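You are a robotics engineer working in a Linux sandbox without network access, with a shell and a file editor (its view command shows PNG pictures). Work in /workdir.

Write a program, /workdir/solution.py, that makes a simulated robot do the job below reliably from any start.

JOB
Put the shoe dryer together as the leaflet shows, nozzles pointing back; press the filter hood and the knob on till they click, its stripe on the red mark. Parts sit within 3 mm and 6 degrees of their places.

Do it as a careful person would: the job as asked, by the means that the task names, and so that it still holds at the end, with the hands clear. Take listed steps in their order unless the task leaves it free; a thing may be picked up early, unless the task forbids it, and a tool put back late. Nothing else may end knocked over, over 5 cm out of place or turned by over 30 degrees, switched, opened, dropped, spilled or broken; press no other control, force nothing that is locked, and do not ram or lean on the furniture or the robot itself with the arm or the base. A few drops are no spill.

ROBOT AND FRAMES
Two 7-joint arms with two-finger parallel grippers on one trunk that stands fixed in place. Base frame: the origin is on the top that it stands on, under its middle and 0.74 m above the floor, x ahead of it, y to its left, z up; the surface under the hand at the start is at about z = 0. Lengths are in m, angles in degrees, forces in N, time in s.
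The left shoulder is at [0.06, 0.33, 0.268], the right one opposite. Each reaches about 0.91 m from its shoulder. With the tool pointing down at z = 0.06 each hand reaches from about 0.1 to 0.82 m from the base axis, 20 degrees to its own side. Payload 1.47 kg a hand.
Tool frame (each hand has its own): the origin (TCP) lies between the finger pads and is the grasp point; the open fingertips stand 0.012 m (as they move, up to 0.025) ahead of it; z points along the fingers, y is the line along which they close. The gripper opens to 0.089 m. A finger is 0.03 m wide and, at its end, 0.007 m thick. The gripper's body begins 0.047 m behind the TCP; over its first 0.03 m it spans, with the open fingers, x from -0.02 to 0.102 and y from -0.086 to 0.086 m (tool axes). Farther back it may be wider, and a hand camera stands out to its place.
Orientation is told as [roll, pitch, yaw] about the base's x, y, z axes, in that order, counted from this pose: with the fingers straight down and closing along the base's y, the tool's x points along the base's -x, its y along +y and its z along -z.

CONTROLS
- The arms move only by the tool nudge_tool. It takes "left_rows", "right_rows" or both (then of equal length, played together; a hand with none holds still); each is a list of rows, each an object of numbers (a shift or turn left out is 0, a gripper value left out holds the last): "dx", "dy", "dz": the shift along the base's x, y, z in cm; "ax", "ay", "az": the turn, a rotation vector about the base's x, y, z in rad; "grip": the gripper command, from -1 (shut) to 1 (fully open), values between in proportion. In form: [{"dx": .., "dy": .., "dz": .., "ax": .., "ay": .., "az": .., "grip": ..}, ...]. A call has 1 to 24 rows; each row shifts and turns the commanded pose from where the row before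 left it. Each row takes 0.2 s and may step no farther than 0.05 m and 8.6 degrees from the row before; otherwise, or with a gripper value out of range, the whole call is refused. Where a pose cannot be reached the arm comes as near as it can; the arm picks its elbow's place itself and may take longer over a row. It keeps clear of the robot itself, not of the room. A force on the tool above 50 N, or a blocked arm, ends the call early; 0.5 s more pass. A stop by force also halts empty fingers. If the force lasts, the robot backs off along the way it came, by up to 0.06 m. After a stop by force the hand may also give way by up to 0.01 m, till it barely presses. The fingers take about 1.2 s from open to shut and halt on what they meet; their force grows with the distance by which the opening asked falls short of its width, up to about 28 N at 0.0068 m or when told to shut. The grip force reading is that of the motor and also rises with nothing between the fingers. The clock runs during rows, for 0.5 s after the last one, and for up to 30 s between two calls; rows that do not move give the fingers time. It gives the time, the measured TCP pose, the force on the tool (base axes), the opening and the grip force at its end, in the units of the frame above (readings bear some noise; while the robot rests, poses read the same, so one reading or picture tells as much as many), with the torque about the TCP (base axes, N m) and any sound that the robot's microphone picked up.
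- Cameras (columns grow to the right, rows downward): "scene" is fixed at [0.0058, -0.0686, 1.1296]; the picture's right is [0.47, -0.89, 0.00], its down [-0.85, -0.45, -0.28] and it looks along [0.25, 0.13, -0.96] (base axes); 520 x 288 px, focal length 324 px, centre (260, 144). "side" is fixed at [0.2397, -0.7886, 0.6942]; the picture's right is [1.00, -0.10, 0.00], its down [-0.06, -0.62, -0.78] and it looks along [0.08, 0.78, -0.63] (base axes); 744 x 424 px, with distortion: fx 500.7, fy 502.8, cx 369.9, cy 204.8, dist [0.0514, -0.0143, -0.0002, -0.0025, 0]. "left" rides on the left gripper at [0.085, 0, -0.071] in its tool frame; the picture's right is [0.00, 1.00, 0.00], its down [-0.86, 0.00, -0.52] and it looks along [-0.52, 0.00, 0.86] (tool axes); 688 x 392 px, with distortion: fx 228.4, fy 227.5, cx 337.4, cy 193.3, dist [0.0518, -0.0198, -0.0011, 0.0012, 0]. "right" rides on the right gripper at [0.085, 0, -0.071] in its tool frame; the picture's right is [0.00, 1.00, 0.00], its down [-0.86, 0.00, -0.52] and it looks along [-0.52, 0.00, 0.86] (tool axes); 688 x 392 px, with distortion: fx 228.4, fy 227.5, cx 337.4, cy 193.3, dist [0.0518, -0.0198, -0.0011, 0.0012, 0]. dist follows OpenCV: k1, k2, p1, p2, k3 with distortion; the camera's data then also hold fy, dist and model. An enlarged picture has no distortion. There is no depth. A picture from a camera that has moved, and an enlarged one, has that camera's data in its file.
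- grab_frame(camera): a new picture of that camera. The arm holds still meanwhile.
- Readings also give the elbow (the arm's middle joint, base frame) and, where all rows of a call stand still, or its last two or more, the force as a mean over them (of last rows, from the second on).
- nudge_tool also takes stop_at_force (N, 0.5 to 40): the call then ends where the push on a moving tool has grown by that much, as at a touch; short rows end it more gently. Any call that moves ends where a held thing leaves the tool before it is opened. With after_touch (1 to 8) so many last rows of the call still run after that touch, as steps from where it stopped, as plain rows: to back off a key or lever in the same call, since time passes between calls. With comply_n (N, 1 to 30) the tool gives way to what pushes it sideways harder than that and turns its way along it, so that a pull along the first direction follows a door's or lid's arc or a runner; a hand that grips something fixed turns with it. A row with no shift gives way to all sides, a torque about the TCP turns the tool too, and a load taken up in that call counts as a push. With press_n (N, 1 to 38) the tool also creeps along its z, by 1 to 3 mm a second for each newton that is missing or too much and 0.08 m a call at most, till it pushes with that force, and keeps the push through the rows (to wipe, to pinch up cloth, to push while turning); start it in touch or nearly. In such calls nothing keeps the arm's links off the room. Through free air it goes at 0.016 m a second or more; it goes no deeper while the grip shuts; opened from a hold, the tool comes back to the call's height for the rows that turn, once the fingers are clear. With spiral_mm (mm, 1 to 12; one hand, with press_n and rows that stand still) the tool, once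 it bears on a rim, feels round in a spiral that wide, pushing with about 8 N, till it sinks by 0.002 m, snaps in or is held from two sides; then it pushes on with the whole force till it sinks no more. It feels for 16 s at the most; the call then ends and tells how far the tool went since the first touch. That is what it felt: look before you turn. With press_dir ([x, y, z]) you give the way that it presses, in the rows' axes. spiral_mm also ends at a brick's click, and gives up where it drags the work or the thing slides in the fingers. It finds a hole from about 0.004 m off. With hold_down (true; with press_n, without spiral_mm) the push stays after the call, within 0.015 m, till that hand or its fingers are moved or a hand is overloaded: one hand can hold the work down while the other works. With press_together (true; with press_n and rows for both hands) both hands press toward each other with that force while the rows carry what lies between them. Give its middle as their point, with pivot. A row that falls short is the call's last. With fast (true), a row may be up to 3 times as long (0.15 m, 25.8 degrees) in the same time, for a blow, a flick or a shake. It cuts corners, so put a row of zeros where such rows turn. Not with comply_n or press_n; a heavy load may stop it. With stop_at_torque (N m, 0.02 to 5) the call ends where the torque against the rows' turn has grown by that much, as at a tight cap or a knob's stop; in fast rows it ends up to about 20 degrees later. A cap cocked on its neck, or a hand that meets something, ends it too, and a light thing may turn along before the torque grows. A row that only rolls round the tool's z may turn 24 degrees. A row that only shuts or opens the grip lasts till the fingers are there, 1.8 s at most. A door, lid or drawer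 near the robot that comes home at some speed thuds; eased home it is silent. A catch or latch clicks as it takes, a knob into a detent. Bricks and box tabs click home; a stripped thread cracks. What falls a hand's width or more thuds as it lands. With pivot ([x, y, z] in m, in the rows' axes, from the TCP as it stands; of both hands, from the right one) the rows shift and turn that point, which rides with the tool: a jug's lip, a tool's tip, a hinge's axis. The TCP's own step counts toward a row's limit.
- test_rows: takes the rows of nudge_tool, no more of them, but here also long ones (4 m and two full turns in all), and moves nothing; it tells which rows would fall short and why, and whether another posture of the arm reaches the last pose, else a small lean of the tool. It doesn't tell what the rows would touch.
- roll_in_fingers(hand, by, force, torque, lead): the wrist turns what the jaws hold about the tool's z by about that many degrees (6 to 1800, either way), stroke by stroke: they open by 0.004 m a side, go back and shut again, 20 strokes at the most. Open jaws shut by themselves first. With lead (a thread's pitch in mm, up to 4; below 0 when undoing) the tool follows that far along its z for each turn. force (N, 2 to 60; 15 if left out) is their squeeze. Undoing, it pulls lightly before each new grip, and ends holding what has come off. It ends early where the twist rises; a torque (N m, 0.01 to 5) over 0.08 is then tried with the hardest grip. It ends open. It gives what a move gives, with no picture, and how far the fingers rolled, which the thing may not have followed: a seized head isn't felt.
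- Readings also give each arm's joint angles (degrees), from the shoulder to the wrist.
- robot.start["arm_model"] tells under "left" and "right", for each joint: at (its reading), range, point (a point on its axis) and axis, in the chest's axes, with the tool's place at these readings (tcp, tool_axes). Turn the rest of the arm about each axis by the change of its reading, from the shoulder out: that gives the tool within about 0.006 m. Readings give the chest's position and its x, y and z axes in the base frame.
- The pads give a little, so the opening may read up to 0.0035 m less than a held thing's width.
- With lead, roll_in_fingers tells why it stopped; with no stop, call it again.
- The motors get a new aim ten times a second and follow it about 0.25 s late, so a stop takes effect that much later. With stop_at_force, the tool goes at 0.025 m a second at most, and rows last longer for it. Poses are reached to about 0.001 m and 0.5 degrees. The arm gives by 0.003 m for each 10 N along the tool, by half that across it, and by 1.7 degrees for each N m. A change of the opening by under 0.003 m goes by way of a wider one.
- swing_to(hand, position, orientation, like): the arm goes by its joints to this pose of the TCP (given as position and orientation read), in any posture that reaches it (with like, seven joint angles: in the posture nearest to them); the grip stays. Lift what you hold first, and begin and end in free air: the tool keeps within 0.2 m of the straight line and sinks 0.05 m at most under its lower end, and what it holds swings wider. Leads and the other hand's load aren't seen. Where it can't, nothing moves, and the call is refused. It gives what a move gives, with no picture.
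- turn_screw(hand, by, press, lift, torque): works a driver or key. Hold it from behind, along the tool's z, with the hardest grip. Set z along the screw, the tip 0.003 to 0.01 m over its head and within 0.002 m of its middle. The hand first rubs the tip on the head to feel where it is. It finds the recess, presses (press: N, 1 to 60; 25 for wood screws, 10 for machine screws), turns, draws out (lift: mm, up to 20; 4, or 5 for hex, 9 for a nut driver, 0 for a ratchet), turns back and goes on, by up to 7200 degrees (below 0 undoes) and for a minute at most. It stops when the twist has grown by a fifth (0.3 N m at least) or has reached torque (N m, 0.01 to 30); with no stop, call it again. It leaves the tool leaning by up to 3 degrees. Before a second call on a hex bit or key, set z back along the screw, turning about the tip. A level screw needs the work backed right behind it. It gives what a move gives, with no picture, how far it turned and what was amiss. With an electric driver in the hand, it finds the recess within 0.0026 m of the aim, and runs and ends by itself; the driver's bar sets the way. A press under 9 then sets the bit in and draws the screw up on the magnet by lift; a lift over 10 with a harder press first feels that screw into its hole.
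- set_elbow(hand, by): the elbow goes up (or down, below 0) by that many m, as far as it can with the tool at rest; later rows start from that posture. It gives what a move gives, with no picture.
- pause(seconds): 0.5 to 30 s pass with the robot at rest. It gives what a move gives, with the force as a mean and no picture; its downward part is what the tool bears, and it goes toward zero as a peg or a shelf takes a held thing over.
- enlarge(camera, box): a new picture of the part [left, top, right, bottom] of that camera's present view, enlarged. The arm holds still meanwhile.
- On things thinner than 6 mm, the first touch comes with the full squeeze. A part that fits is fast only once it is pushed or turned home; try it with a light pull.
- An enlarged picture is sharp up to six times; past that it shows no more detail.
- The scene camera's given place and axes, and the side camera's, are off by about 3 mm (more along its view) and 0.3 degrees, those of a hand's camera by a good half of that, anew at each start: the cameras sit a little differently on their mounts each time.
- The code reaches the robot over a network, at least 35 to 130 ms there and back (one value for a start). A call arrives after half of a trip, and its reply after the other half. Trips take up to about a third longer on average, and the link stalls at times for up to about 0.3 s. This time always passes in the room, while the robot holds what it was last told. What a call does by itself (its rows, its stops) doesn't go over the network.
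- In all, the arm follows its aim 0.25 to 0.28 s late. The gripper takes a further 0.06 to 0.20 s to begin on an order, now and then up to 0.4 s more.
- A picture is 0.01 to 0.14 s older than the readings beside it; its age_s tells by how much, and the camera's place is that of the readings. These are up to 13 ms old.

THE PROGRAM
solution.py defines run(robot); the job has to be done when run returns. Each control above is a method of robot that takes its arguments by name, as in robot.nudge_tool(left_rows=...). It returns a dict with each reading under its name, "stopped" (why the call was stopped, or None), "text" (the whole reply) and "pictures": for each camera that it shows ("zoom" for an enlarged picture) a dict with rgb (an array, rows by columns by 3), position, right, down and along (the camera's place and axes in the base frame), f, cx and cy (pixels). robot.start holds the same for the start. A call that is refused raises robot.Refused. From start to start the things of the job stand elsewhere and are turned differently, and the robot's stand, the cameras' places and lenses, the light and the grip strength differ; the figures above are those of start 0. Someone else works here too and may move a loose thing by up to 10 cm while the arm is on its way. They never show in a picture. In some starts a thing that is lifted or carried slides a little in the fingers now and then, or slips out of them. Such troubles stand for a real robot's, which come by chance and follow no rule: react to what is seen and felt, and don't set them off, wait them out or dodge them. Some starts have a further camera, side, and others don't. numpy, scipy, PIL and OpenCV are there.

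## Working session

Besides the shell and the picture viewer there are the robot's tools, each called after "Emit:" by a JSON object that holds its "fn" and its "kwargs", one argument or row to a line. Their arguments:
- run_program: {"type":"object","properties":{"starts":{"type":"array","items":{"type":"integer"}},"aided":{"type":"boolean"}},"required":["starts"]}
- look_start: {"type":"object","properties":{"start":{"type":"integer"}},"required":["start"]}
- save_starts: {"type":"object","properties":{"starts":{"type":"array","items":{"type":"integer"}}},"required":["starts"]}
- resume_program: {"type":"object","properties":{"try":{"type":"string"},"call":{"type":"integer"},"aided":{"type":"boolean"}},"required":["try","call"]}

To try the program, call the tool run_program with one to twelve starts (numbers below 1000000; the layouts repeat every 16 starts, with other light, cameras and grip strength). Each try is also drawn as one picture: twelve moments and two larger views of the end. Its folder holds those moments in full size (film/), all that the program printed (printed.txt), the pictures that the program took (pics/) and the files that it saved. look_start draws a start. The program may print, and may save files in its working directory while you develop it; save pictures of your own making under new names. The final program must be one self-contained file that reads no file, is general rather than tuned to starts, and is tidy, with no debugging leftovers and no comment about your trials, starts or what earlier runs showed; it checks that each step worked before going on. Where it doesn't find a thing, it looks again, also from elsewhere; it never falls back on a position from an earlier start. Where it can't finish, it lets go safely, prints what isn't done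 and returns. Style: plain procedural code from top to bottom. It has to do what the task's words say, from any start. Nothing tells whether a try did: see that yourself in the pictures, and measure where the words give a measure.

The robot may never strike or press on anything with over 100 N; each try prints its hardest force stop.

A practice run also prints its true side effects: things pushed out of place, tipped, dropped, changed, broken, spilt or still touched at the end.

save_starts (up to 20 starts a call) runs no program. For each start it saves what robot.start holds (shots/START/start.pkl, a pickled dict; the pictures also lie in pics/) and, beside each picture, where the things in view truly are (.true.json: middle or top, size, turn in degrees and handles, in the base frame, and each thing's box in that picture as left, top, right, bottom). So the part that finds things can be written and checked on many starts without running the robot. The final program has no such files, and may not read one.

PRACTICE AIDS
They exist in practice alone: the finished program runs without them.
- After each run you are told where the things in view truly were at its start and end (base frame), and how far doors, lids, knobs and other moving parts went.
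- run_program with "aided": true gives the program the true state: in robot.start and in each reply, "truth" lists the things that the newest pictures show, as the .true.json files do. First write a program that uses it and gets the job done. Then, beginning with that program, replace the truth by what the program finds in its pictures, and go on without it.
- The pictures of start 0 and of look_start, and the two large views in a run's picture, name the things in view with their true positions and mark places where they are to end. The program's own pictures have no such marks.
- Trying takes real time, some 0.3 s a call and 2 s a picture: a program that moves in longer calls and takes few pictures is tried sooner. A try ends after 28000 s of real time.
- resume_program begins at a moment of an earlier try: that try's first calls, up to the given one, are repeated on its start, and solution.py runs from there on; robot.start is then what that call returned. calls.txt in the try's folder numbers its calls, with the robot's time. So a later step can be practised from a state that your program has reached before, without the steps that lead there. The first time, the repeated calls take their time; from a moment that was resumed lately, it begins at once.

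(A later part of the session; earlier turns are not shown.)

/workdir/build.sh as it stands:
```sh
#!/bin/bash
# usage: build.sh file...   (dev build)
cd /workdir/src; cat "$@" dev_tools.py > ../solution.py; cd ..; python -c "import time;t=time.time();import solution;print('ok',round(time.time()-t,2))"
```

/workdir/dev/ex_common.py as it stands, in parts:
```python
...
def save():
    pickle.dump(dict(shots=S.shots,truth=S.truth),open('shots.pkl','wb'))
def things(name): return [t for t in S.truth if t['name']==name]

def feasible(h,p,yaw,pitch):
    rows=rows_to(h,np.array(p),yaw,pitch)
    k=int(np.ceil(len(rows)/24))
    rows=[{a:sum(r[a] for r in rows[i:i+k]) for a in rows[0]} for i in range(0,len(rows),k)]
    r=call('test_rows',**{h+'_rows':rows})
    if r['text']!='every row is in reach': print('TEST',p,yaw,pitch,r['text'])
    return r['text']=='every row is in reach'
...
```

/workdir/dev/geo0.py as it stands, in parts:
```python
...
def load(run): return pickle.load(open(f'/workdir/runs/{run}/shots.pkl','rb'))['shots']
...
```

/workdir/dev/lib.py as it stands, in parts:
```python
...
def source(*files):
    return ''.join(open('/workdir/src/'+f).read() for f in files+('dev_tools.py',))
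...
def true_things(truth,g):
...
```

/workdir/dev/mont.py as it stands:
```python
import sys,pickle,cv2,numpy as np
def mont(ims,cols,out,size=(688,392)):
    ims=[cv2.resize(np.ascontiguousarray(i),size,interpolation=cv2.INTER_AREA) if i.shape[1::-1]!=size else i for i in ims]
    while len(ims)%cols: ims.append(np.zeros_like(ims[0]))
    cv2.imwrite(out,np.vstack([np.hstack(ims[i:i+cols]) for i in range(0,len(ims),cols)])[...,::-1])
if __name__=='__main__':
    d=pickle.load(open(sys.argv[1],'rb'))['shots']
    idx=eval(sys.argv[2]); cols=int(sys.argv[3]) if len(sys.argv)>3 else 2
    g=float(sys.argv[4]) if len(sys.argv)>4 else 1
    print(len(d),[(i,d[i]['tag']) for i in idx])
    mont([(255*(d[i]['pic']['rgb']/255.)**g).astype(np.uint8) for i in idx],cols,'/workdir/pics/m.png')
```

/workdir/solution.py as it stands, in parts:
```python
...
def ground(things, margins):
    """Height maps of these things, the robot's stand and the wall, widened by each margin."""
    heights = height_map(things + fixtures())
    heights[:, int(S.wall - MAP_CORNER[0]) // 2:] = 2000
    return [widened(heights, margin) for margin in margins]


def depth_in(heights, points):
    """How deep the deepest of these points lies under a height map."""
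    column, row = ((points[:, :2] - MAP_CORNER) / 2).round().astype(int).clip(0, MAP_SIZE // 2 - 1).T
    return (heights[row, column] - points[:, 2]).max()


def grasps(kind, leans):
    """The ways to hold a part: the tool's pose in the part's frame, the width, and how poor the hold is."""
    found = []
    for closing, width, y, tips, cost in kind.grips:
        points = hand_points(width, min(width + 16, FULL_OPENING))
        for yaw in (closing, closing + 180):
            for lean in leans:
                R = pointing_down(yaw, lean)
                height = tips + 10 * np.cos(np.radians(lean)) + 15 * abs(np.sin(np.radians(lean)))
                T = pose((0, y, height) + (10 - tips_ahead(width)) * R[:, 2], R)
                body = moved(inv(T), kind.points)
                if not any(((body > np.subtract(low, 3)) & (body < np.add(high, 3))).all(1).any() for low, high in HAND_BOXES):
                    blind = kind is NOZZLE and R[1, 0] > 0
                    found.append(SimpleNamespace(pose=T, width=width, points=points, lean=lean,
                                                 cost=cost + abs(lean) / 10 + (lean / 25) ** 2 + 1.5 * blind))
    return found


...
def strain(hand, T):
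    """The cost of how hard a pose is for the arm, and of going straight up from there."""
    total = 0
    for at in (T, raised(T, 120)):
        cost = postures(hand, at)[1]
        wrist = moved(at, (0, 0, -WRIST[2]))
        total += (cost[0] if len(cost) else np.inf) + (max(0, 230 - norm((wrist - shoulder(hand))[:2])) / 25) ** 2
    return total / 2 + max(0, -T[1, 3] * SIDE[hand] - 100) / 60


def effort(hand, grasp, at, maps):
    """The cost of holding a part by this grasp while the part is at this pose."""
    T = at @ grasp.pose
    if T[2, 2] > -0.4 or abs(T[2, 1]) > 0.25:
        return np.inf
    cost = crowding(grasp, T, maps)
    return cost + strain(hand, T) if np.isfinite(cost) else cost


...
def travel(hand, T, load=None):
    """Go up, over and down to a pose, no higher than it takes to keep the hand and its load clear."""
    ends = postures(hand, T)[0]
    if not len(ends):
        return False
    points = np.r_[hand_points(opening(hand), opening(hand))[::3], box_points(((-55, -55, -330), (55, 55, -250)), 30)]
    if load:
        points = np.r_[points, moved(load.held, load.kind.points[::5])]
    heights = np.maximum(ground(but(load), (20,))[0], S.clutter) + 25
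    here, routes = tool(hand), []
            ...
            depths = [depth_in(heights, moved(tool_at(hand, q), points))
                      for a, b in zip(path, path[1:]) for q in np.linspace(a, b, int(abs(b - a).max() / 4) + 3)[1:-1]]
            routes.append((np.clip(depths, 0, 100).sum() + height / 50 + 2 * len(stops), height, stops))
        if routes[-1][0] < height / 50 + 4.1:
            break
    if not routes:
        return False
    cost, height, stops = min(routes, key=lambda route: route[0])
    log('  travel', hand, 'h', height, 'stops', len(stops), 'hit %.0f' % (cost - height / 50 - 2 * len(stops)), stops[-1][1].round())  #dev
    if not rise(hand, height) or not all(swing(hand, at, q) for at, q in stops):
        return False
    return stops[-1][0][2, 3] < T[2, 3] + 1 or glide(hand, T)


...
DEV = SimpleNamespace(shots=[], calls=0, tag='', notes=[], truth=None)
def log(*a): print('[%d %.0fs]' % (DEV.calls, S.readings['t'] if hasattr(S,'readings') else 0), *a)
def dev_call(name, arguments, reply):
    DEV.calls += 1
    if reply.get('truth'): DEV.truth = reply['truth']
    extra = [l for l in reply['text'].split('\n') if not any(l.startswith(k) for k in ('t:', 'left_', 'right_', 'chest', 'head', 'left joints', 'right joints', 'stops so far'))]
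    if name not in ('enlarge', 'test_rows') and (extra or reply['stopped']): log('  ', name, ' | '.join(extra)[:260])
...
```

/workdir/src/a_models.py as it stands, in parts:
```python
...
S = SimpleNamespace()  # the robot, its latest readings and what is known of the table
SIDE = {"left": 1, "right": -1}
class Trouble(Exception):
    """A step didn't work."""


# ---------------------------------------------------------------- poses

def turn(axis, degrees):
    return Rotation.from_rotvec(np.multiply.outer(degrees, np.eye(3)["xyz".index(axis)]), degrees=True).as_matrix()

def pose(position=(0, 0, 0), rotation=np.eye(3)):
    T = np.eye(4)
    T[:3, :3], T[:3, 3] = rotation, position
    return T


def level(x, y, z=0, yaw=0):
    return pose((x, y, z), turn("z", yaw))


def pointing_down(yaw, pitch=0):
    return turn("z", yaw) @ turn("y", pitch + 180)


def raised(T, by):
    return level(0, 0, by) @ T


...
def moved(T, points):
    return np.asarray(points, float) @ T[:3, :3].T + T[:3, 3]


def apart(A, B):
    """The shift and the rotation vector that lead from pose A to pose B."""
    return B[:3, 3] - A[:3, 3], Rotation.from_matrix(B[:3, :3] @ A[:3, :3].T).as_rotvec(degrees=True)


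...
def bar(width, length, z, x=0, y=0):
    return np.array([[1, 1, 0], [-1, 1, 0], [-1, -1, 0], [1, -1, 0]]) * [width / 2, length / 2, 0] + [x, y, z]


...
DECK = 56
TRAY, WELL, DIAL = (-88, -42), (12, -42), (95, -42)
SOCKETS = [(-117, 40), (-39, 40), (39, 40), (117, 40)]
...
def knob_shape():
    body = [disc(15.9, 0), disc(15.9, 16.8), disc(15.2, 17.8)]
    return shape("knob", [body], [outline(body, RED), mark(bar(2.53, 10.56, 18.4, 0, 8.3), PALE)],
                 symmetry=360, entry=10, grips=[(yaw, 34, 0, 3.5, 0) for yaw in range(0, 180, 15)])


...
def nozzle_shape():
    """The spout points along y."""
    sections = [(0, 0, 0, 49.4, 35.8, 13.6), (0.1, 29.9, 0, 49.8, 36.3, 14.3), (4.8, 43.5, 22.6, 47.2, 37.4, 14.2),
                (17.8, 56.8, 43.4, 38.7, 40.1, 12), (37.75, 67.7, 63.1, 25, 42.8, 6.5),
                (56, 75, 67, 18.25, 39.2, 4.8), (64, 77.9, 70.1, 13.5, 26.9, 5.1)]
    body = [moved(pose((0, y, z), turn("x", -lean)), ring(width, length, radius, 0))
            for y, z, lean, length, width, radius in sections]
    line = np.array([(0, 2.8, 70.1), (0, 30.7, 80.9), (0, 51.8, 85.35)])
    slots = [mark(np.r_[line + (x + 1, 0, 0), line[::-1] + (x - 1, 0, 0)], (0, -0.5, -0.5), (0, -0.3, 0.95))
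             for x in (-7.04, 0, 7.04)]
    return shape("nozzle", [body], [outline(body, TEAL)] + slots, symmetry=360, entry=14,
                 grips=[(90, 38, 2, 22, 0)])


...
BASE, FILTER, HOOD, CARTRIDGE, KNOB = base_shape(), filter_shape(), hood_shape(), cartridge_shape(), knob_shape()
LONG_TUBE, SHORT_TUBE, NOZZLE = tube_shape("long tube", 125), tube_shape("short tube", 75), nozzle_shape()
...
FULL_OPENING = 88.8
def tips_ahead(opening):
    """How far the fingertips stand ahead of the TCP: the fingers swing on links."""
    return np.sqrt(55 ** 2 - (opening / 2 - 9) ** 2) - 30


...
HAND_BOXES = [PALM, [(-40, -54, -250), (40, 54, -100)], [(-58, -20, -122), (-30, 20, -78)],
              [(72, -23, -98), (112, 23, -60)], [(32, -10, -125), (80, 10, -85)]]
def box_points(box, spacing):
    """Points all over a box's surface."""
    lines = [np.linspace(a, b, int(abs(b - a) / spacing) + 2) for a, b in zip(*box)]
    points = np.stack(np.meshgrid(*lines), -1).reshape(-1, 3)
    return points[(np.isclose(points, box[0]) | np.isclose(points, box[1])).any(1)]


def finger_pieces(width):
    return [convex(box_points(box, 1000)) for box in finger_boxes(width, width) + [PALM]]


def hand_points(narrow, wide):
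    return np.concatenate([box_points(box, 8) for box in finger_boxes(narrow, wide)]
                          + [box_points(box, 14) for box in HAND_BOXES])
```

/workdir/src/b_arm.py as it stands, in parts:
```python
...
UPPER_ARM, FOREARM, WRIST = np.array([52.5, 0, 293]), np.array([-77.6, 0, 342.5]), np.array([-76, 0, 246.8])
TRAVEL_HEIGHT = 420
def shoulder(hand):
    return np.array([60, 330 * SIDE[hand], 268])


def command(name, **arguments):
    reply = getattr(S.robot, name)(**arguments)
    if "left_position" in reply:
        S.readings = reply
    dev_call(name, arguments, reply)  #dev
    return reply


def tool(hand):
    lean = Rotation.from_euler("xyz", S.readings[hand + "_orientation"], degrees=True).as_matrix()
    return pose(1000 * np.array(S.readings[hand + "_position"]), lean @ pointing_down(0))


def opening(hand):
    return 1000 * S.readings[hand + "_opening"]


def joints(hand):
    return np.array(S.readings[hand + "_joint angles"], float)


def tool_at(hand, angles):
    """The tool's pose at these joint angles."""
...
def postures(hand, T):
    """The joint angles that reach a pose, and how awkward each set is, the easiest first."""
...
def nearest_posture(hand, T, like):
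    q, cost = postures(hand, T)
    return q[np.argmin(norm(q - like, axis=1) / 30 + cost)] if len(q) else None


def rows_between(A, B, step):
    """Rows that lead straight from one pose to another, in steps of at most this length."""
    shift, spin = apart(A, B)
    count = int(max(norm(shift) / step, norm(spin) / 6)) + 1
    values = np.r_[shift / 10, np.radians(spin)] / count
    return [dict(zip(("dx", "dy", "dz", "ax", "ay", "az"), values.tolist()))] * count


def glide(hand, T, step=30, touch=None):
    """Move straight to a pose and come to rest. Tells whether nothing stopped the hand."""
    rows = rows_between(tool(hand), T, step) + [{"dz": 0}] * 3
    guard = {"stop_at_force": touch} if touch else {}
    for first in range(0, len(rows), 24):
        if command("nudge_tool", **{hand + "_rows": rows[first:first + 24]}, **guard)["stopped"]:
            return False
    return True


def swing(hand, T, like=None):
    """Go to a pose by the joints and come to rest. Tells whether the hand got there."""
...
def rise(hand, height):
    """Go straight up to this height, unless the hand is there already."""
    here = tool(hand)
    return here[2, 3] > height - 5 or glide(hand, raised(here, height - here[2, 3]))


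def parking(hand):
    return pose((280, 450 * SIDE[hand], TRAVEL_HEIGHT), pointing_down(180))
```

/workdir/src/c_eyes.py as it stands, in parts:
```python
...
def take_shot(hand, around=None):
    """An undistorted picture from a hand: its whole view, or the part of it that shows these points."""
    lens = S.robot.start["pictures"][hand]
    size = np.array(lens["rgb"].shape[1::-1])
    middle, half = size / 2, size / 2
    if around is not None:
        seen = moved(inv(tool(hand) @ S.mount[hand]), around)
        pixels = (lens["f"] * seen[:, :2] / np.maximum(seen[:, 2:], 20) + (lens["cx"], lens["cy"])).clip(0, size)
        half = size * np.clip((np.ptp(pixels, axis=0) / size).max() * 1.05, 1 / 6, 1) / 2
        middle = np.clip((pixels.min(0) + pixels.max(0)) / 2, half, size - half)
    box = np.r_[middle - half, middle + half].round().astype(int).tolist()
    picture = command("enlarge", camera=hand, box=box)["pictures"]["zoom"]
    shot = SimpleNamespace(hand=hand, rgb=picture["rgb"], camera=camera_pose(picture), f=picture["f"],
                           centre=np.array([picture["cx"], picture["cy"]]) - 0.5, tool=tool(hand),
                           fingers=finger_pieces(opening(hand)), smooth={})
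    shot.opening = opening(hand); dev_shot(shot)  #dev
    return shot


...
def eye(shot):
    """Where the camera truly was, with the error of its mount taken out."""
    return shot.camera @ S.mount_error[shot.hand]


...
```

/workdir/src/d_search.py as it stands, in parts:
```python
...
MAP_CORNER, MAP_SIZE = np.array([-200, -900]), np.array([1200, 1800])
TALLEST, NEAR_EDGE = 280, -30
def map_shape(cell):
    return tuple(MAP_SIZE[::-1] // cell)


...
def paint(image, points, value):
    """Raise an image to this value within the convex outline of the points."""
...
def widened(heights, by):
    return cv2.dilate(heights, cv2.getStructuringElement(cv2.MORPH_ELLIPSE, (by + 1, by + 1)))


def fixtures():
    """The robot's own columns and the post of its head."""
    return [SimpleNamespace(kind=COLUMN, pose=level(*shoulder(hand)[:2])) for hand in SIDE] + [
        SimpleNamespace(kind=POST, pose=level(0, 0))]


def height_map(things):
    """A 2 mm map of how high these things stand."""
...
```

View /workdir/start0/pics/000_side.png

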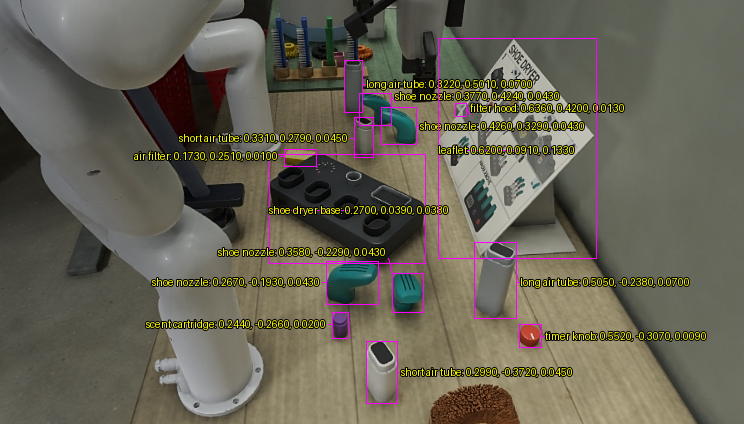

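View /workdir/runs/010_start4/film.png

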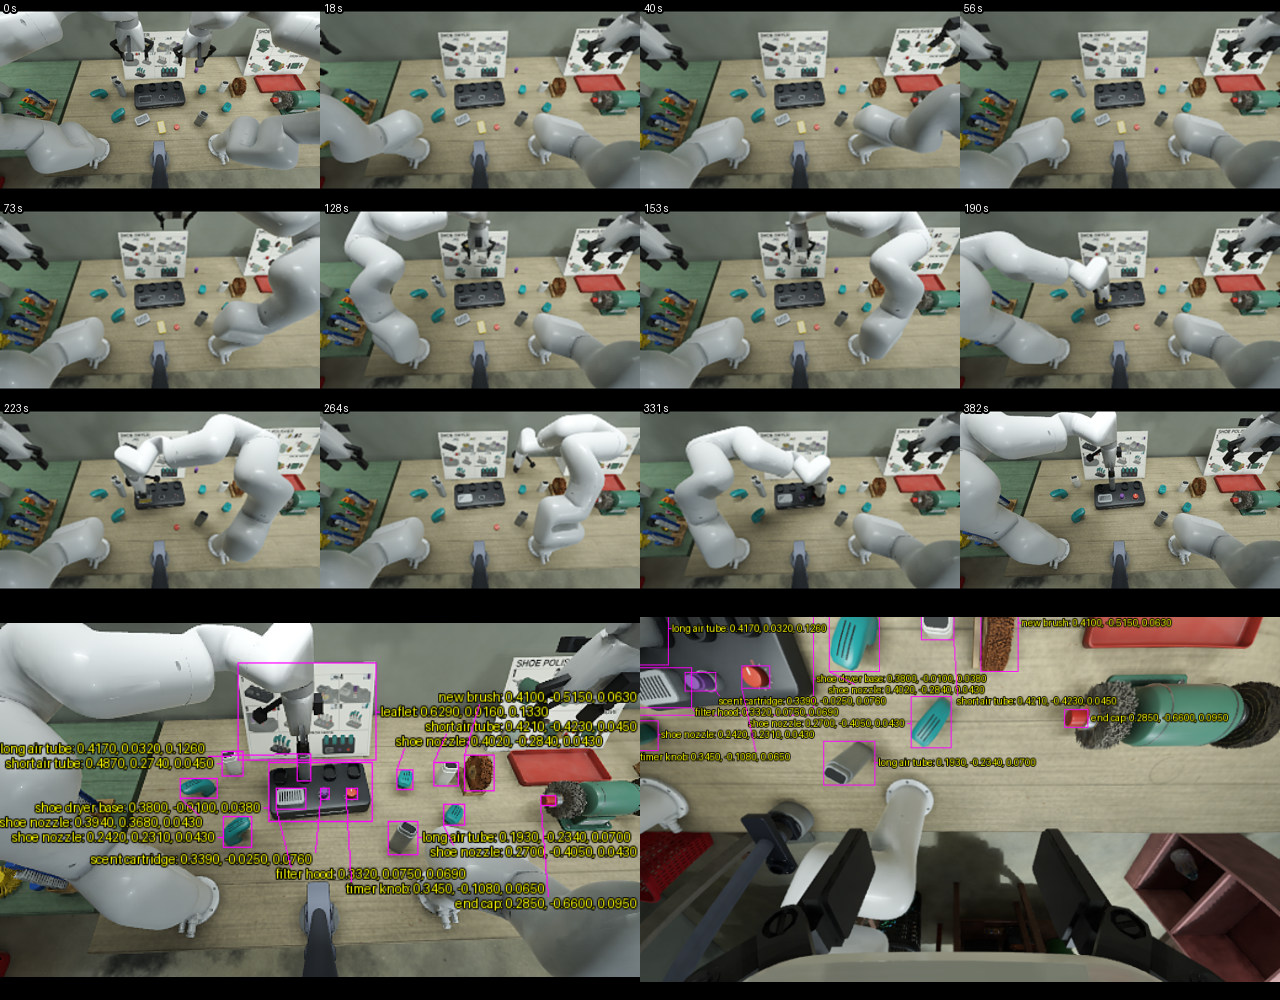

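View /workdir/pics/all_scene.png

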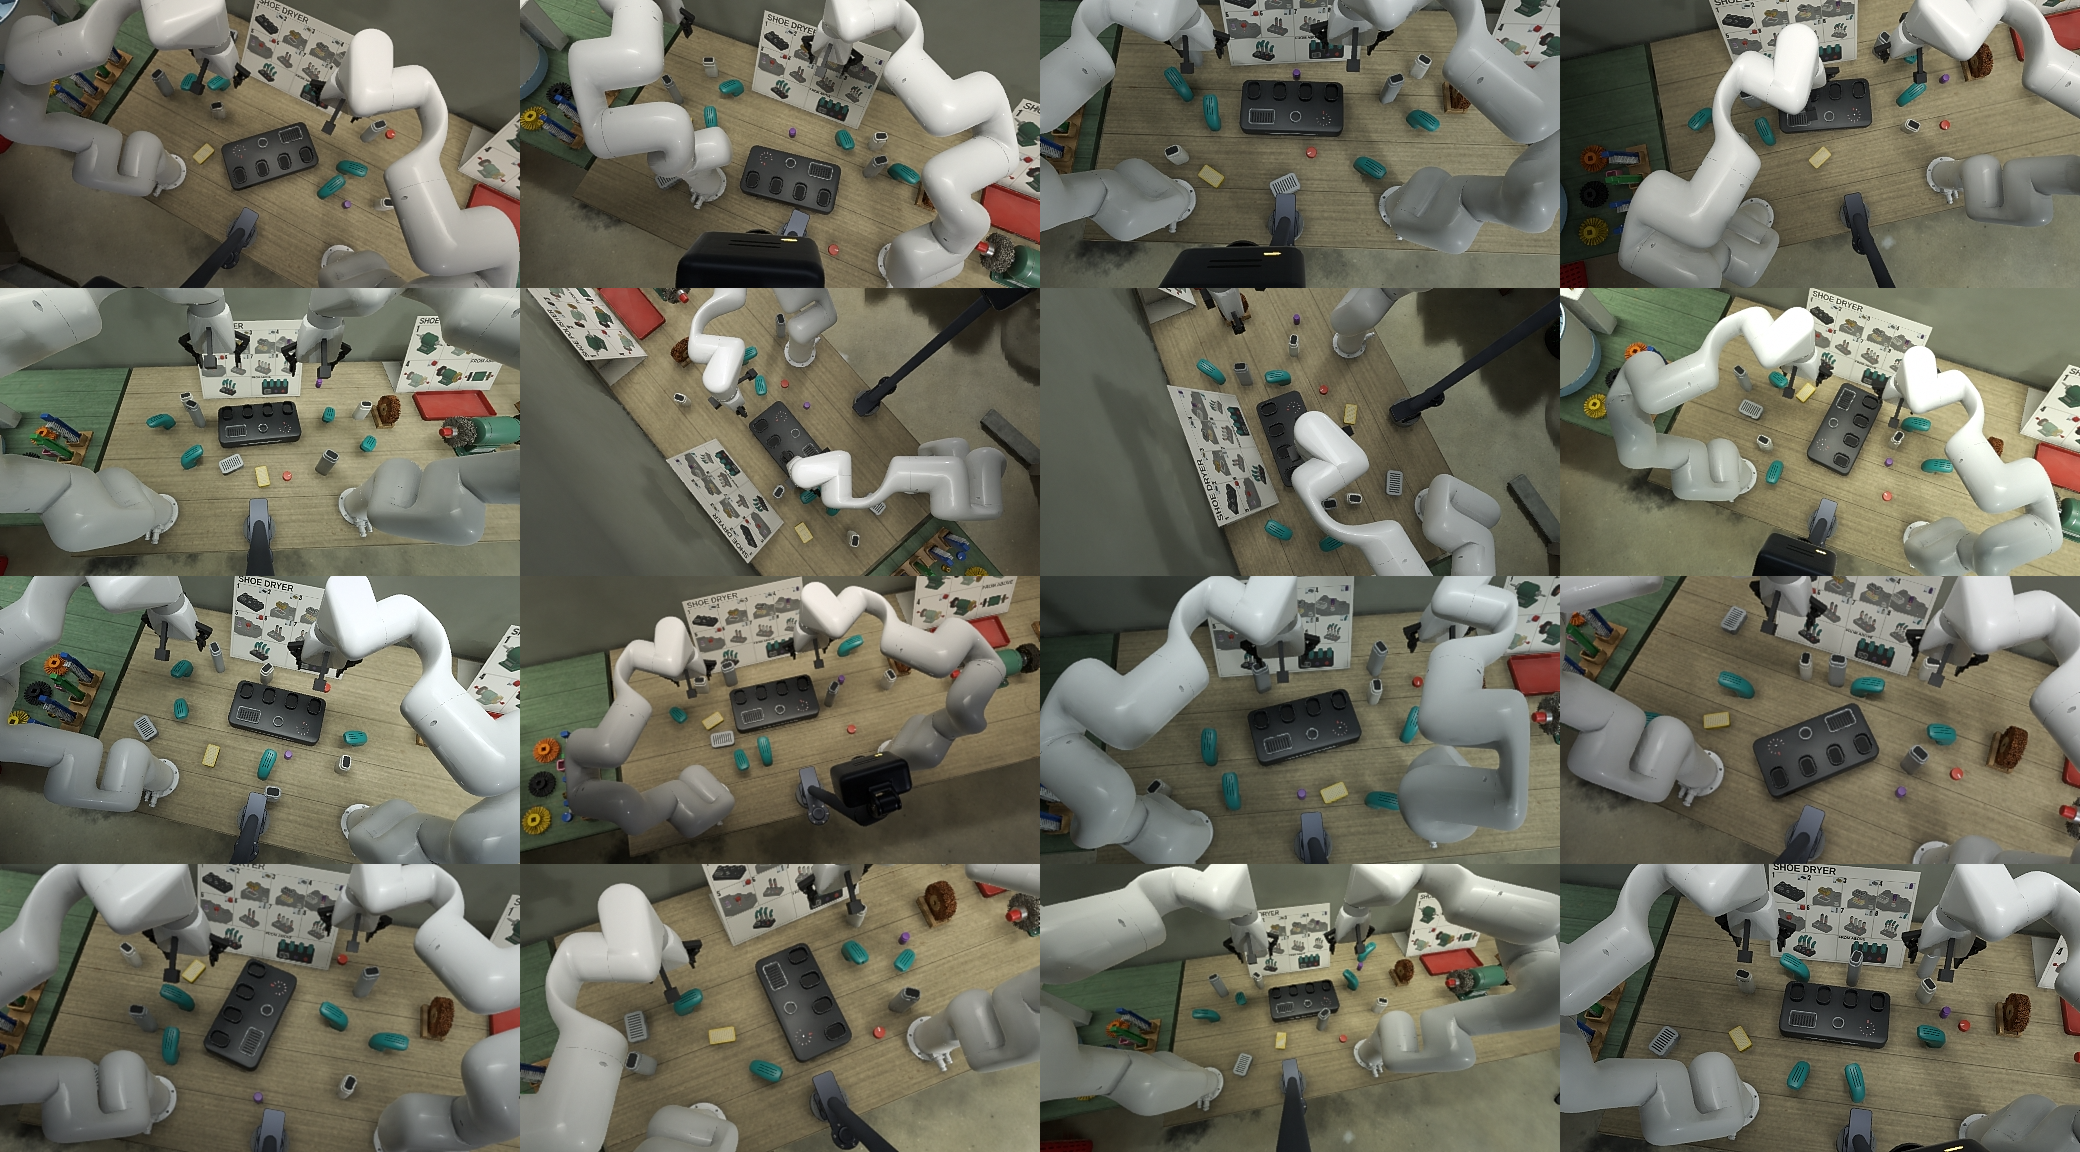

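```bash
cd /workdir && cat > src/dev_tools.py <<'EOF'
import pickle, time
np.set_printoptions(precision=1, suppress=True, linewidth=220)
DEV = SimpleNamespace(shots=[], calls=0, tag='', notes=[], truth=None, file=None, first=None)
def log(*a):
    if not hasattr(S, 'robot'): return
    if DEV.file is None: DEV.file = open('log.txt', 'w', buffering=1)
    a = [round(float(v), 2) if isinstance(v, (float, np.floating)) else v for v in a]
    print('[%d %.0fs]' % (DEV.calls, S.readings['t']), *a, file=DEV.file)
def dev_call(name, arguments, reply):
    DEV.calls += 1
    if reply.get('truth'): DEV.truth = reply['truth']
    extra = [l for l in reply['text'].split('\n') if not any(l.startswith(k) for k in ('t:', 'left_', 'right_', 'chest', 'head', 'left joints', 'right joints', 'stops so far'))]
    text = ' | '.join(extra).replace("the force on the tool changed by as much as was asked; the commanded pose now lies on the row's line, as far along as the tool got", 'touch')
    if name not in ('enlarge', 'test_rows') and (extra or reply['stopped']): log('  ', name, text[:260])
def dev_shot(shot):
    shot.tag = DEV.tag; shot.call = DEV.calls; shot.index = len(DEV.shots); shot.truth = DEV.truth
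    keep = {k: v for k, v in vars(shot).items() if k not in ('smooth', 'fingers', 'rgb')}
    keep['jpg'] = cv2.imencode('.jpg', shot.rgb[..., ::-1], [cv2.IMWRITE_JPEG_QUALITY, 97, cv2.IMWRITE_JPEG_SAMPLING_FACTOR, cv2.IMWRITE_JPEG_SAMPLING_FACTOR_444])[1]
    keep['things'] = [dict(kind=t.kind.name, pose=t.pose, place=t.place, held=t.held) for t in getattr(S, 'things', [])]
    DEV.shots.append(keep)
def dev_save():
    pickle.dump(dict(shots=DEV.shots, notes=DEV.notes, truth=S.robot.start.get('truth'), error=getattr(S, 'mount_error', None), mount=getattr(S, 'mount', None), wall=getattr(S, 'wall', None),
                     clutter=S.clutter.astype(np.int16) if hasattr(S, 'clutter') else None), open('shots.pkl', 'wb'))
def show(T):
    return np.r_[T[:3, 3], Rotation.from_matrix(T[:3, :3]).as_euler('xyz', degrees=True)].round(2)
EOF
cat > src/x_reach.py <<'EOF'
def run(robot):
    S.robot, S.readings = robot, robot.start
    for hand in SIDE: rise(hand, TRAVEL_HEIGHT)
    for hand in list(SIDE) + ["left"]:
        if norm(apart(tool(hand), parking(hand))[0]) > 10: swing(hand, parking(hand))
    out = []
    hand = 'right'
    for x in (30, 90, 150, 210, 270):
        for y in (-520, -460, -400, -330, -260, -200, -140, -80, 0, 80, 140, 200, 260, 330, 400):
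            for yaw in (0, 90, 180, 270):
                T = pose((x, y, 30), pointing_down(yaw))
                d, w = apart(tool(hand), T)
                rows = [dict(zip(("dx", "dy", "dz", "ax", "ay", "az"), np.r_[d / 10, np.radians(w)].tolist()))]
                r = robot.test_rows(right_rows=rows)
                out.append((x, y, yaw, r['text'], {k: v for k, v in r.items() if k not in ('text', 'pictures')}))
    pickle.dump(out, open('reach.pkl', 'wb'))
    print(out[0]); print(out[30])
EOF
./build.sh a_models.py b_arm.py x_reach.py
```

```text
ok 0.54
```

Emit:
{"fn": "run_program", "kwargs": {
  "starts": [4]
}}

```text
start 4: the program ran to its end; ended at 43 s after 306 calls; force stops 0; side effects: none; picture: runs/011_start4/film.png
truly, at the start (base frame, m): shoe dryer base middle [0.38, -0.01, 0.038], turned -86.0 degrees; short air tube middle [0.487, 0.274, 0.045], turned -164.0 degrees; shoe nozzle middle [0.394, 0.368, 0.043], turned 45.0 degrees; long air tube middle [0.408, 0.229, 0.07], turned -27.0 degrees; shoe nozzle middle [0.242, 0.231, 0.043], turned -156.0 degrees; long air tube middle [0.193, -0.234, 0.07], turned 143.0 degrees; shoe nozzle middle [0.402, -0.284, 0.043], turned 67.0 degrees; short air tube middle [0.421, -0.423, 0.045], turned 175.0 degrees; shoe nozzle middle [0.27, -0.405, 0.043], turned 48.0 degrees; air filter middle [0.172, -0.016, 0.01], turned 10.0 degrees; scent cartridge middle [0.59, -0.283, 0.02], turned -117.0 degrees; filter hood middle [0.222, 0.095, 0.013], turned 114.0 degrees; timer knob middle [0.172, -0.104, 0.009], turned -174.0 degrees; leaflet middle [0.629, 0.016, 0.133], turned -90.0 degrees
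truly, at the end (base frame, m): shoe dryer base middle [0.38, -0.01, 0.038], turned -86.0 degrees; short air tube middle [0.487, 0.274, 0.045], turned -164.0 degrees; shoe nozzle middle [0.394, 0.368, 0.043], turned 45.0 degrees; long air tube middle [0.408, 0.229, 0.07], turned -27.0 degrees; shoe nozzle middle [0.242, 0.231, 0.043], turned -156.0 degrees; long air tube middle [0.193, -0.234, 0.07], turned 143.0 degrees; shoe nozzle middle [0.402, -0.284, 0.043], turned 67.0 degrees; short air tube middle [0.421, -0.423, 0.045], turned 175.0 degrees; shoe nozzle middle [0.27, -0.405, 0.043], turned 48.0 degrees; air filter middle [0.172, -0.016, 0.01], turned 10.0 degrees; scent cartridge middle [0.59, -0.283, 0.02], turned -117.0 degrees; filter hood middle [0.222, 0.095, 0.013], turned 114.0 degrees; timer knob middle [0.172, -0.104, 0.009], turned -174.0 degrees; new brush middle [0.41, -0.515, 0.063], turned 0.0 degrees; end cap middle [0.285, -0.66, 0.095], turned 90.0 degrees; shaft spacer middle [0.285, -0.68, 0.095], turned 90.0 degrees
(30, -520, 0, "right hand would fall short: row 1 (row 1: the arm would meet the robot's body; short by 0.193 m and 75.0 degrees; another posture of the arm reaches the last pose)", {'stopped': None, 'right hand would fall short': "row 1 (row 1: the arm would meet the robot's body; short by 0.193 m and 75.0 degrees; another posture of the arm reaches the last pose)"})
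(30, -80, 180, "right hand would fall short: row 1 (row 1: the arm would meet the robot's body; short by 0.277 m and 0.0 degrees; no clear posture reaches the last pose from here)", {'stopped': None, 'right hand would fall short': "row 1 (row 1: the arm would meet the robot's body; short by 0.277 m and 0.0 degrees; no clear posture reaches the last pose from here)"})
```

```bash
cd /workdir && python - <<'EOF'
import pickle,collections,re
o=pickle.load(open('runs/011_start4/reach.pkl','rb'))
c=collections.Counter(re.sub(r'[\d.]+','#',t[3]) for t in o)
for k,v in c.items(): print(v,k)
def code(t):
    if 'fall short' not in t: return 'O'
    if 'another posture' in t: return 'o'
    if 'no clear posture' in t: return '.'
    return '?'
ys=sorted({t[1] for t in o})
print('    ',' '.join('%4d'%y for y in ys))
for x in sorted({t[0] for t in o}):
    print('%4d'%x,' '.join(''.join(code(t[3]) for t in o if t[0]==x and t[1]==y) for y in ys))
EOF
```

```text
19 right hand would fall short: row # (row #: the arm would meet the robot's body; short by # m and # degrees; another posture of the arm reaches the last pose)
139 every row is in reach
12 right hand would fall short: row # (row #: the arm would meet the robot's body; short by # m and # degrees; no clear posture reaches the last pose from here; it does with the tool turned by [#, #, #] degrees about the base axes)
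15 right hand would fall short: row # (row #: joint #, # at its end (# is at the shoulder); short by # m and # degrees; another posture of the arm reaches the last pose)
47 right hand would fall short: row # (row #: the arm would meet the robot's body; short by # m and # degrees; no clear posture reaches the last pose from here)
7 right hand would fall short: row # (row #: the arm would meet the robot's body; short by # m and # degrees; no clear posture reaches the last pose from here; it does with the tool turned by [-#, #, #] degrees about the base axes)
2 right hand would fall short: row # (row #: the arm would meet the robot's body; short by # m and # degrees; no clear posture reaches the last pose from here; it does with the tool turned by [-#, -#, #] degrees about the base axes)
9 right hand would fall short: row # (row #: the arm would meet the other arm; short by # m and # degrees; no clear posture reaches the last pose from here; it does with the tool turned by [#, #, #] degrees about the base axes)
35 right hand would fall short: row # (row #: the arm would meet the other arm; short by # m and # degrees; no clear posture reaches the last pose from here)
1 right hand would fall short: row # (row #: joint #, # at its end (# is at the shoulder); short by # m and # degrees; no clear posture reaches the last pose from here; it does with the tool turned by [#, #, #] degrees about the base axes)
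4 right hand would fall short: row # (row #: joint # at its end (# is at the shoulder); short by # m and # degrees; another posture of the arm reaches the last pose)
2 right hand would fall short: row # (row #: joint #, # at its end (# is at the shoulder); short by # m and # degrees; no clear posture reaches the last pose from here)
2 right hand would fall short: row # (row #: the arm would meet the other arm; short by # m and # degrees; no clear posture reaches the last pose from here; it does with the tool turned by [-#, #, #] degrees about the base axes)
1 right hand would fall short: row # (row #: joint #, # at its end (# is at the shoulder); short by # m and # degrees; no clear posture reaches the last pose from here; it does with the tool turned by [-#, #, #] degrees about the base axes)
5 right hand would fall short: row # (row #: the arm is stretched; short by # m and # degrees; no clear posture reaches the last pose from here; it does with the tool turned by [#, #, #] degrees about the base axes)
     -520 -460 -400 -330 -260 -200 -140  -80    0   80  140  200  260  330  400
  30 oOOO .o.. .... .... .... ...o oooo .o.. .... ...o OoOO .... .... .... ....
  90 oOOO .o.. .... .... .... ...o oooo OoOO ..O. OOOO OOOO .... .... .... ....
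 150 oOOO oooo .... .... .... oooo OoOO OOOO OOOO OOOO OOOO .... .... .... ....
 210 oOOO OOOO oooo ..o. oooo OOOO OOOO OOOO OOOO OOOO OOOO OOOO OOOO ..O. ....
 270 OOOO OOOO OOOO OOOO OOOO OOOO OOOO OOOO OOOO OOOO OOOO OOOO OOOO OOOO ....
```

```bash
cd /workdir && python - <<'EOF'
import re
p='src/a_models.py'; s=open(p).read()
s=s.replace('''    """A step didn't work."""
''','''    """A step didn't work."""


def need(condition, complaint):
    if not condition:
        raise Trouble(complaint)
''')
s=s.replace("grips=[(yaw, 34, 0, 3.5, 0) for yaw in range(0, 180, 15)])","grips=[(yaw, 34, 0, 3.5, 0) for yaw in range(0, 180, 30)])")
s=s.replace("grips=[(90, 38, 2, 22, 0)])","grips=[(90, 40, 2, 22, 0), (90, 40, 4, 30, 1)])")
open(p,'w').write(s)

p='src/b_arm.py'; s=open(p).read()
s=s.replace('''def glide(hand''','''def in_reach(hand, T):
    """Whether the robot says that some posture takes the hand to this pose."""
    rows = rows_between(tool(hand), T, 5000, 360)
    text = command("test_rows", **{hand + "_rows": rows})["text"]
    return "fall short" not in text or "another posture" in text


def glide(hand''')
s=s.replace("def rows_between(A, B, step):","def rows_between(A, B, step, angle=6):").replace("in steps of at most this length.","in steps of at most this length and angle.").replace("norm(spin) / 6))","norm(spin) / angle))")
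open(p,'w').write(s)

p='src/c_eyes.py'; s=open(p).read()
s=s.replace('''fingers=finger_pieces(opening(hand)), smooth={})''','''fingers=finger_pieces(opening(hand)), smooth={})''')
open(p,'w').write(s)
EOF
cat > src/e_plan.py <<'EOF'
# ---------------------------------------------------------------- planning

SLACK, WIDE_SLACK = 8, 16  # how much wider than a part the fingers open


def but(*left_out):
    return [thing for thing in S.things if not any(thing is other for other in left_out)]


def ground(things, margins):
    """Height maps of these things, the robot's stand and the wall, widened by each margin."""
    heights = height_map(things + fixtures())
    heights[:, int(S.wall - MAP_CORNER[0]) // 2:] = 2000
    return [widened(heights, margin) for margin in margins]


def depth_in(heights, points):
    """How deep the deepest of these points lies under a height map."""
    column, row = ((points[:, :2] - MAP_CORNER) / 2).round().astype(int).clip(0, MAP_SIZE // 2 - 1).T
    return (heights[row, column] - points[:, 2]).max()


def grasps(kind):
    """The ways to hold a part: the tool's pose in the part's frame, the width, and how poor the hold is."""
    found = []
    for closing, width, y, tips, cost in kind.grips:
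        points = hand_points(width + 5, min(width + SLACK, FULL_OPENING))
        for yaw in (closing, closing + 180):
            for lean in (0, -10, 10, -20, 20, -30, 30, -45, 45):
                R = pointing_down(yaw, lean)
                height = tips + 10 * np.cos(np.radians(lean)) + 15 * abs(np.sin(np.radians(lean)))
                T = pose((0, y, height) + (10 - tips_ahead(width)) * R[:, 2], R)
                body = moved(inv(T), kind.points)
                if not any(((body > np.subtract(low, 3)) & (body < np.add(high, 3))).all(1).any() for low, high in HAND_BOXES):
                    blind = kind is NOZZLE and R[1, 0] > 0
                    found.append(SimpleNamespace(pose=T, width=width, points=points, cost=cost + 1.5 * blind))
                    found[-1].lean = lean  #dev
    return found


def crowding(points, maps):
    """The cost of how near these points of the hand come to other things."""
    touching, close, near = (depth_in(heights, points) > 0 for heights in maps)
    return np.inf if touching else 4 * close + near + min(12, max(0, depth_in(S.clutter, points)) / 4)


def strain(hand, T):
    """The cost of how hard a pose is for the arm, and of going straight up from there."""
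    total = 0
    for at in (T, raised(T, 120)):
        cost = postures(hand, at)[1]
        own, other = (norm((moved(at, (0, 0, -0.6 * WRIST[2])) - shoulder(hand) * (1, side, 1))[:2]) for side in (1, -1))
        total += (cost[0] if len(cost) else np.inf) + (max(0, 205 - own) / 20) ** 2 + (max(0, 260 - other) / 25) ** 2
    failures = sum(arm == hand and norm(apart(at, T)[0]) < 150 and norm(apart(at, T)[1]) < 8 for arm, at in S.failed)
    return total / 2 + max(0, -T[1, 3] * SIDE[hand] - 100) / 60 + 12 * failures


def effort(hand, grasp, at, maps):
    """The cost of holding a part by this grasp while the part is at this pose."""
    T = at @ grasp.pose
    tilt = np.degrees(np.arccos(np.clip(-T[2, 2], -1, 1)))
    if tilt > 66 or abs(T[2, 1]) > 0.25:
        return np.inf
    cost = grasp.cost / 2 + tilt / 20 + (tilt / 35) ** 2 + crowding(moved(T, grasp.points), maps)
    return cost + strain(hand, T) if np.isfinite(cost) else cost


def free_spots(thing):
    """A roomy spot on the table for each hand, and one for both."""
    taken = np.maximum(ground(but(thing), (0,))[0], S.clutter) > 0
    room = 2 * cv2.distanceTransform(np.uint8(~taken), cv2.DIST_L2, 5)
    places = MAP_CORNER + 2 * np.indices(room.shape)[::-1].transpose(1, 2, 0)
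    scores = [np.minimum(room, 95) - (norm(places - (350, y), axis=2) / 50) ** 2 for y in (-250, 0, 250)]
    return [places.reshape(-1, 2)[score.argmax()] for score in scores]


def moves(thing, goals, by_way_of_table):
    """The moves that take a part to one of these goals, or to a spot where it can be held anew, the best first."""
    maps = ground(but(thing), (2, 6, 14))
    holds = [(hand, grasp) for grasp in grasps(thing.kind) for hand in SIDE]
    start = np.array([effort(*hold, thing.pose, maps) for hold in holds])
    wanted = by_way_of_table | (start < start.min() + 12)
    ends = [goal @ level(0, 0, 0, yaw) for goal in goals for yaw in range(0, 360, max(thing.kind.symmetry, 90))]
    stops = [level(*spot, 0, yaw) for spot in free_spots(thing) for yaw in range(0, 360, 45)] if by_way_of_table else []
    costs = np.array([[effort(*hold, at, maps) if use else np.inf for hold, use in zip(holds, wanted)] for at in ends + stops])
    onward = np.r_[np.zeros(len(ends)), 8 + (costs[len(ends):, None] + costs[:len(ends)]).min((1, 2), initial=np.inf)]
    totals = start + costs + onward[:, None]
    return [SimpleNamespace(thing=thing, hand=holds[j][0], grasp=holds[j][1], to=(ends + stops)[i], final=i < len(ends),
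                            cost=totals[i, j])
            for i, j in zip(*np.unravel_index(totals.argsort(None)[:40], totals.shape)) if totals[i, j] < 60]


def travel(hand, T):
    """Go up, over and down to a pose, no higher than it takes to keep the hand and its load clear."""
    ends, load = postures(hand, T)[0], load_of(hand)
    if not len(ends):
        return False
    points = np.r_[hand_points(opening(hand), opening(hand))[::3], box_points(((-55, -55, -330), (55, 55, -250)), 30)]
    if load:
        points = np.r_[points, moved(load.held, load.kind.points[::5])]
    heights = np.maximum(ground(but(load), (24,))[0], S.clutter).clip(0 if load else 140) + 30
    here, routes = tool(hand), []
    for height in range(int(min(here[2, 3], T[2, 3])), TRAVEL_HEIGHT + 40, 25):
        first, last = (raised(end, max(0, height - end[2, 3])) for end in (here, T))
        q_first, q_last = nearest_posture(hand, first, joints(hand)), nearest_posture(hand, last, ends[0])
        if q_first is None or q_last is None:
            continue
        halfway = pose((first[:3, 3] + last[:3, 3]) / 2 - (50, 0, 0), tool_at(hand, (q_first + q_last) / 2)[:3, :3])
        q_half = nearest_posture(hand, halfway, (q_first + q_last) / 2)
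        for stops in ([(last, q_last)], [(halfway, q_half), (last, q_last)])[:1 if q_half is None else 2]:
            path = [q_first] + [q for _, q in stops]
            depths = [depth_in(heights, moved(tool_at(hand, q), points))
                      for a, b in zip(path, path[1:]) for q in np.linspace(a, b, int(abs(b - a).max() / 4) + 3)[1:-1]]
            routes.append((np.clip(depths, 0, 100).sum() + height / 50 + 2 * len(stops), height, stops))
        if routes[-1][0] < height / 50 + 4.1:
            break
    if not routes:
        return False
    cost, height, stops = min(routes, key=lambda route: route[0])
    log('  travel', hand, 'h', height, 'stops', len(stops), 'hit %.0f' % (cost - height / 50 - 2 * len(stops)), stops[-1][1].round())  #dev
    if not rise(hand, height) or not all(swing(hand, at, q) for at, q in stops):
        return False
    if stops[-1][0][2, 3] > T[2, 3] + 1 and not glide(hand, T):
        return False
    return norm(apart(tool(hand), T)[0]) < 8


def load_of(hand):
    return next((thing for thing in S.things if thing.hand == hand), None)


def park(hand):
    if norm(apart(tool(hand), parking(hand))[0]) > 10 and not travel(hand, parking(hand)):
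        rise(hand, TRAVEL_HEIGHT)
        swing(hand, parking(hand))


def other_hand(hand):
    return "left" if hand == "right" else "right"


EOF
cat > dev/t_plan.py <<'EOF'
from lib import *
import json
exec(source('a_models.py','b_arm.py','c_eyes.py','d_search.py','e_plan.py'))
S.failed=[]
for k in map(int,sys.argv[1:]):
    T={}
    for f in glob.glob(f'/workdir/shots/{k}/pics/*.true.json'):
        for t in json.load(open(f))['things']: T[t['name']+str(t['centre'])]=t
    S.things=[SimpleNamespace(kind=a,pose=b,place=None,hand=None) for a,b in true_things(T.values(),globals())]
    S.base=[t for t in S.things if t.kind is BASE][0]; S.wall=648 if k==1 else 748; S.clutter=np.zeros(map_shape(2),np.float32)
    S.clutter[:, :(NEAR_EDGE - MAP_CORNER[0]) // 2]=0
    for t in T.values():
        if t['name']=='leaflet':
            for u in range(0,193,4): paint(S.clutter,(moved(level(t['centre'][0]*1e3,t['centre'][1]*1e3,0,t['yaw']),bar(420,193-u,0,0,u/2))[:,:2]-MAP_CORNER)/2,u*1.6+10)
        if t['name']=='new brush': paint(S.clutter,(bar(110,50,0,*np.array(t['centre'][:2])*1e3)[:,:2]-MAP_CORNER)/2,125)
    inner, outer = SOCKETS[1:3], SOCKETS[::3]
    steps = [(FILTER, [level(*TRAY, DECK)]), (HOOD, [level(*TRAY, DECK)]), (CARTRIDGE, [level(*WELL, DECK)]),
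                 (KNOB, [level(*DIAL, DECK)]), (LONG_TUBE, [level(*at, DECK) for at in inner]),
                 (SHORT_TUBE, [level(*at, DECK) for at in outer]),
                 (NOZZLE, [level(*at, DECK + 75) for at in outer]), (NOZZLE, [level(*at, DECK + 125) for at in inner])]
    out=[]; t0=time.time()
    for kind,places in steps:
        goals=[S.base.pose@p for p in places]
        while goals:
            c=[t for t in S.things if t.kind is kind and t.place is None]
            if not c: out.append(kind.name[:2]+'?'); break
            o=[m for t in c for m in moves(t,goals,False)[:1]]
            if not o or min(m.cost for m in o)>12: o=[m for t in c for m in moves(t,goals,True)[:1]]
            if o:
                p=min(o,key=lambda x:x.cost); t=p.thing; out.append('%s%s:%s%.0f/%d/%d'%('' if p.final else 'VIA-',kind.name[-4:],p.hand[0],p.cost,p.grasp.lean,p.grasp.width))
                t.pose=p.to
                if not p.final: continue
            else: t=c[0]; out.append(kind.name[-4:]+':NONE'); t.pose=goals[0]
            t.place=1; goals=[g for g in goals if norm(g[:3,3]-t.pose[:3,3])>1]
    print(k,' '.join(out),round(time.time()-t0),flush=True)
EOF
cd dev; export OMP_NUM_THREADS=1 OPENBLAS_NUM_THREADS=1; (python t_plan.py 0 1 2 3 4 5 6 7 > /tmp/p1.txt 2>&1 &) ; python t_plan.py 8 9 10 11 12 13 14 15 > /tmp/p2.txt 2>&1; sleep 15; cat /tmp/p1.txt /tmp/p2.txt
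```

```text
0 lter:l5/-20/40 hood:l5/0/53 idge:r2/10/25 knob:r3/-10/34 tube:r0/0/34 tube:l0/0/34 tube:l0/0/48 tube:r1/0/48 zzle:l0/0/40 zzle:l0/0/40 zzle:r10/-45/40 zzle:r5/10/40 4
1 lter:l2/0/40 hood:l10/-30/53 idge:l0/0/25 knob:l5/10/34 tube:r0/0/34 tube:l0/0/34 tube:l0/0/48 tube:l10/0/48 zzle:r0/0/40 zzle:l7/20/40 zzle:l1/10/40 VIA-zzle:l15/10/40 zzle:l5/-20/40 7
2 lter:l8/-30/70 hood:r15/-20/83 idge:l0/0/25 knob:r0/0/34 tube:r0/0/34 tube:l0/0/34 tube:r0/0/48 tube:l5/-30/48 zzle:l0/0/40 zzle:r0/0/40 zzle:l0/0/40 zzle:r4/-20/40 6
3 lter:l0/0/40 hood:l9/-20/53 idge:r0/0/25 knob:r3/-10/34 tube:r0/0/34 tube:l0/0/34 tube:l0/0/48 tube:r2/0/48 zzle:r0/0/40 zzle:l0/0/40 zzle:r0/0/40 zzle:l5/-10/40 5
4 lter:l0/0/40 hood:r7/-10/53 idge:r0/0/25 knob:r0/0/34 tube:l0/0/34 tube:r2/-10/34 tube:l0/0/48 tube:r1/0/48 zzle:r0/0/40 zzle:l0/0/40 zzle:r1/0/40 zzle:l8/-10/40 5
5 lter:l1/0/40 hood:l9/20/53 idge:r1/0/25 knob:r6/20/34 tube:r0/0/34 tube:r5/-30/34 tube:r0/0/48 tube:l0/0/48 zzle:l0/0/40 zzle:r1/0/40 zzle:r2/0/40 zzle:l16/-45/40 6
6 lter:l0/0/40 hood:l10/30/53 idge:r1/0/25 knob:r1/-10/34 tube:l0/0/34 tube:r0/0/34 tube:l0/0/48 tube:r2/0/48 zzle:r0/0/40 zzle:l0/0/40 zzle:l0/0/40 zzle:r4/-10/40 5
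7 lter:l2/0/70 hood:l7/-10/53 idge:r0/0/25 knob:r2/-10/34 tube:r0/0/34 tube:l0/0/34 tube:r0/0/48 tube:l4/-20/48 zzle:l0/0/40 zzle:r0/0/40 zzle:r2/0/40 zzle:l9/-30/40 5
8 lter:l3/-10/40 hood:l7/-10/53 idge:l0/0/25 knob:r0/0/34 tube:l0/0/34 tube:NONE tube:l1/0/48 tube:r3/-10/48 zzle:l0/0/40 zzle:r0/0/40 zzle:l0/0/40 zzle:r10/10/40 8
9 lter:l1/0/40 hood:l7/0/53 idge:r0/0/25 knob:r2/10/34 tube:l0/0/34 tube:r0/0/34 tube:l0/0/48 tube:r1/0/48 zzle:l0/0/40 zzle:r0/0/40 zzle:l5/20/40 zzle:l4/-20/40 5
10 lter:l0/0/40 hood:l5/0/53 idge:l1/0/25 knob:r0/0/34 tube:l0/0/34 tube:r1/0/34 tube:r1/0/48 tube:l4/-20/48 zzle:r1/0/40 zzle:l1/0/40 zzle:r3/-20/40 VIA-zzle:l18/20/40 zzle:l3/-10/40 6
11 lter:l12/0/40 hood:l5/0/53 idge:r3/20/25 knob:r3/10/34 tube:l0/0/34 tube:r0/0/34 tube:r0/0/48 tube:l1/0/48 zzle:r0/0/40 zzle:l0/0/40 zzle:r1/0/40 zzle:l12/-10/40 5
12 lter:l0/0/40 hood:l8/-10/53 idge:l4/-20/25 knob:r1/-10/34 tube:l1/0/34 tube:r1/0/34 tube:l0/0/48 tube:r3/10/48 zzle:l0/0/40 zzle:r0/0/40 zzle:l1/0/40 VIA-zzle:l24/-10/40 zzle:l3/-10/40 6
13 lter:l1/0/40 hood:l5/0/53 idge:r0/0/25 knob:r5/30/34 tube:l1/0/34 tube:r5/-30/34 tube:r0/0/48 tube:l0/0/48 zzle:r0/0/40 zzle:l1/0/40 zzle:r1/0/40 zzle:l5/-10/40 4
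14 lter:l0/0/40 hood:l9/20/53 idge:r0/0/25 knob:r12/-20/34 tube:l0/0/34 tube:r0/0/34 tube:r0/0/48 tube:r2/-10/48 zzle:r0/0/40 zzle:l0/0/40 zzle:r0/0/40 zzle:l3/-10/40 5
15 lter:l2/-10/40 hood:l5/0/53 idge:r0/0/25 knob:r0/0/34 tube:l0/0/34 tube:r0/0/34 tube:l0/0/48 tube:r0/0/48 zzle:r1/0/40 zzle:l2/-10/40 zzle:l4/-10/40 zzle:NONE 6
```

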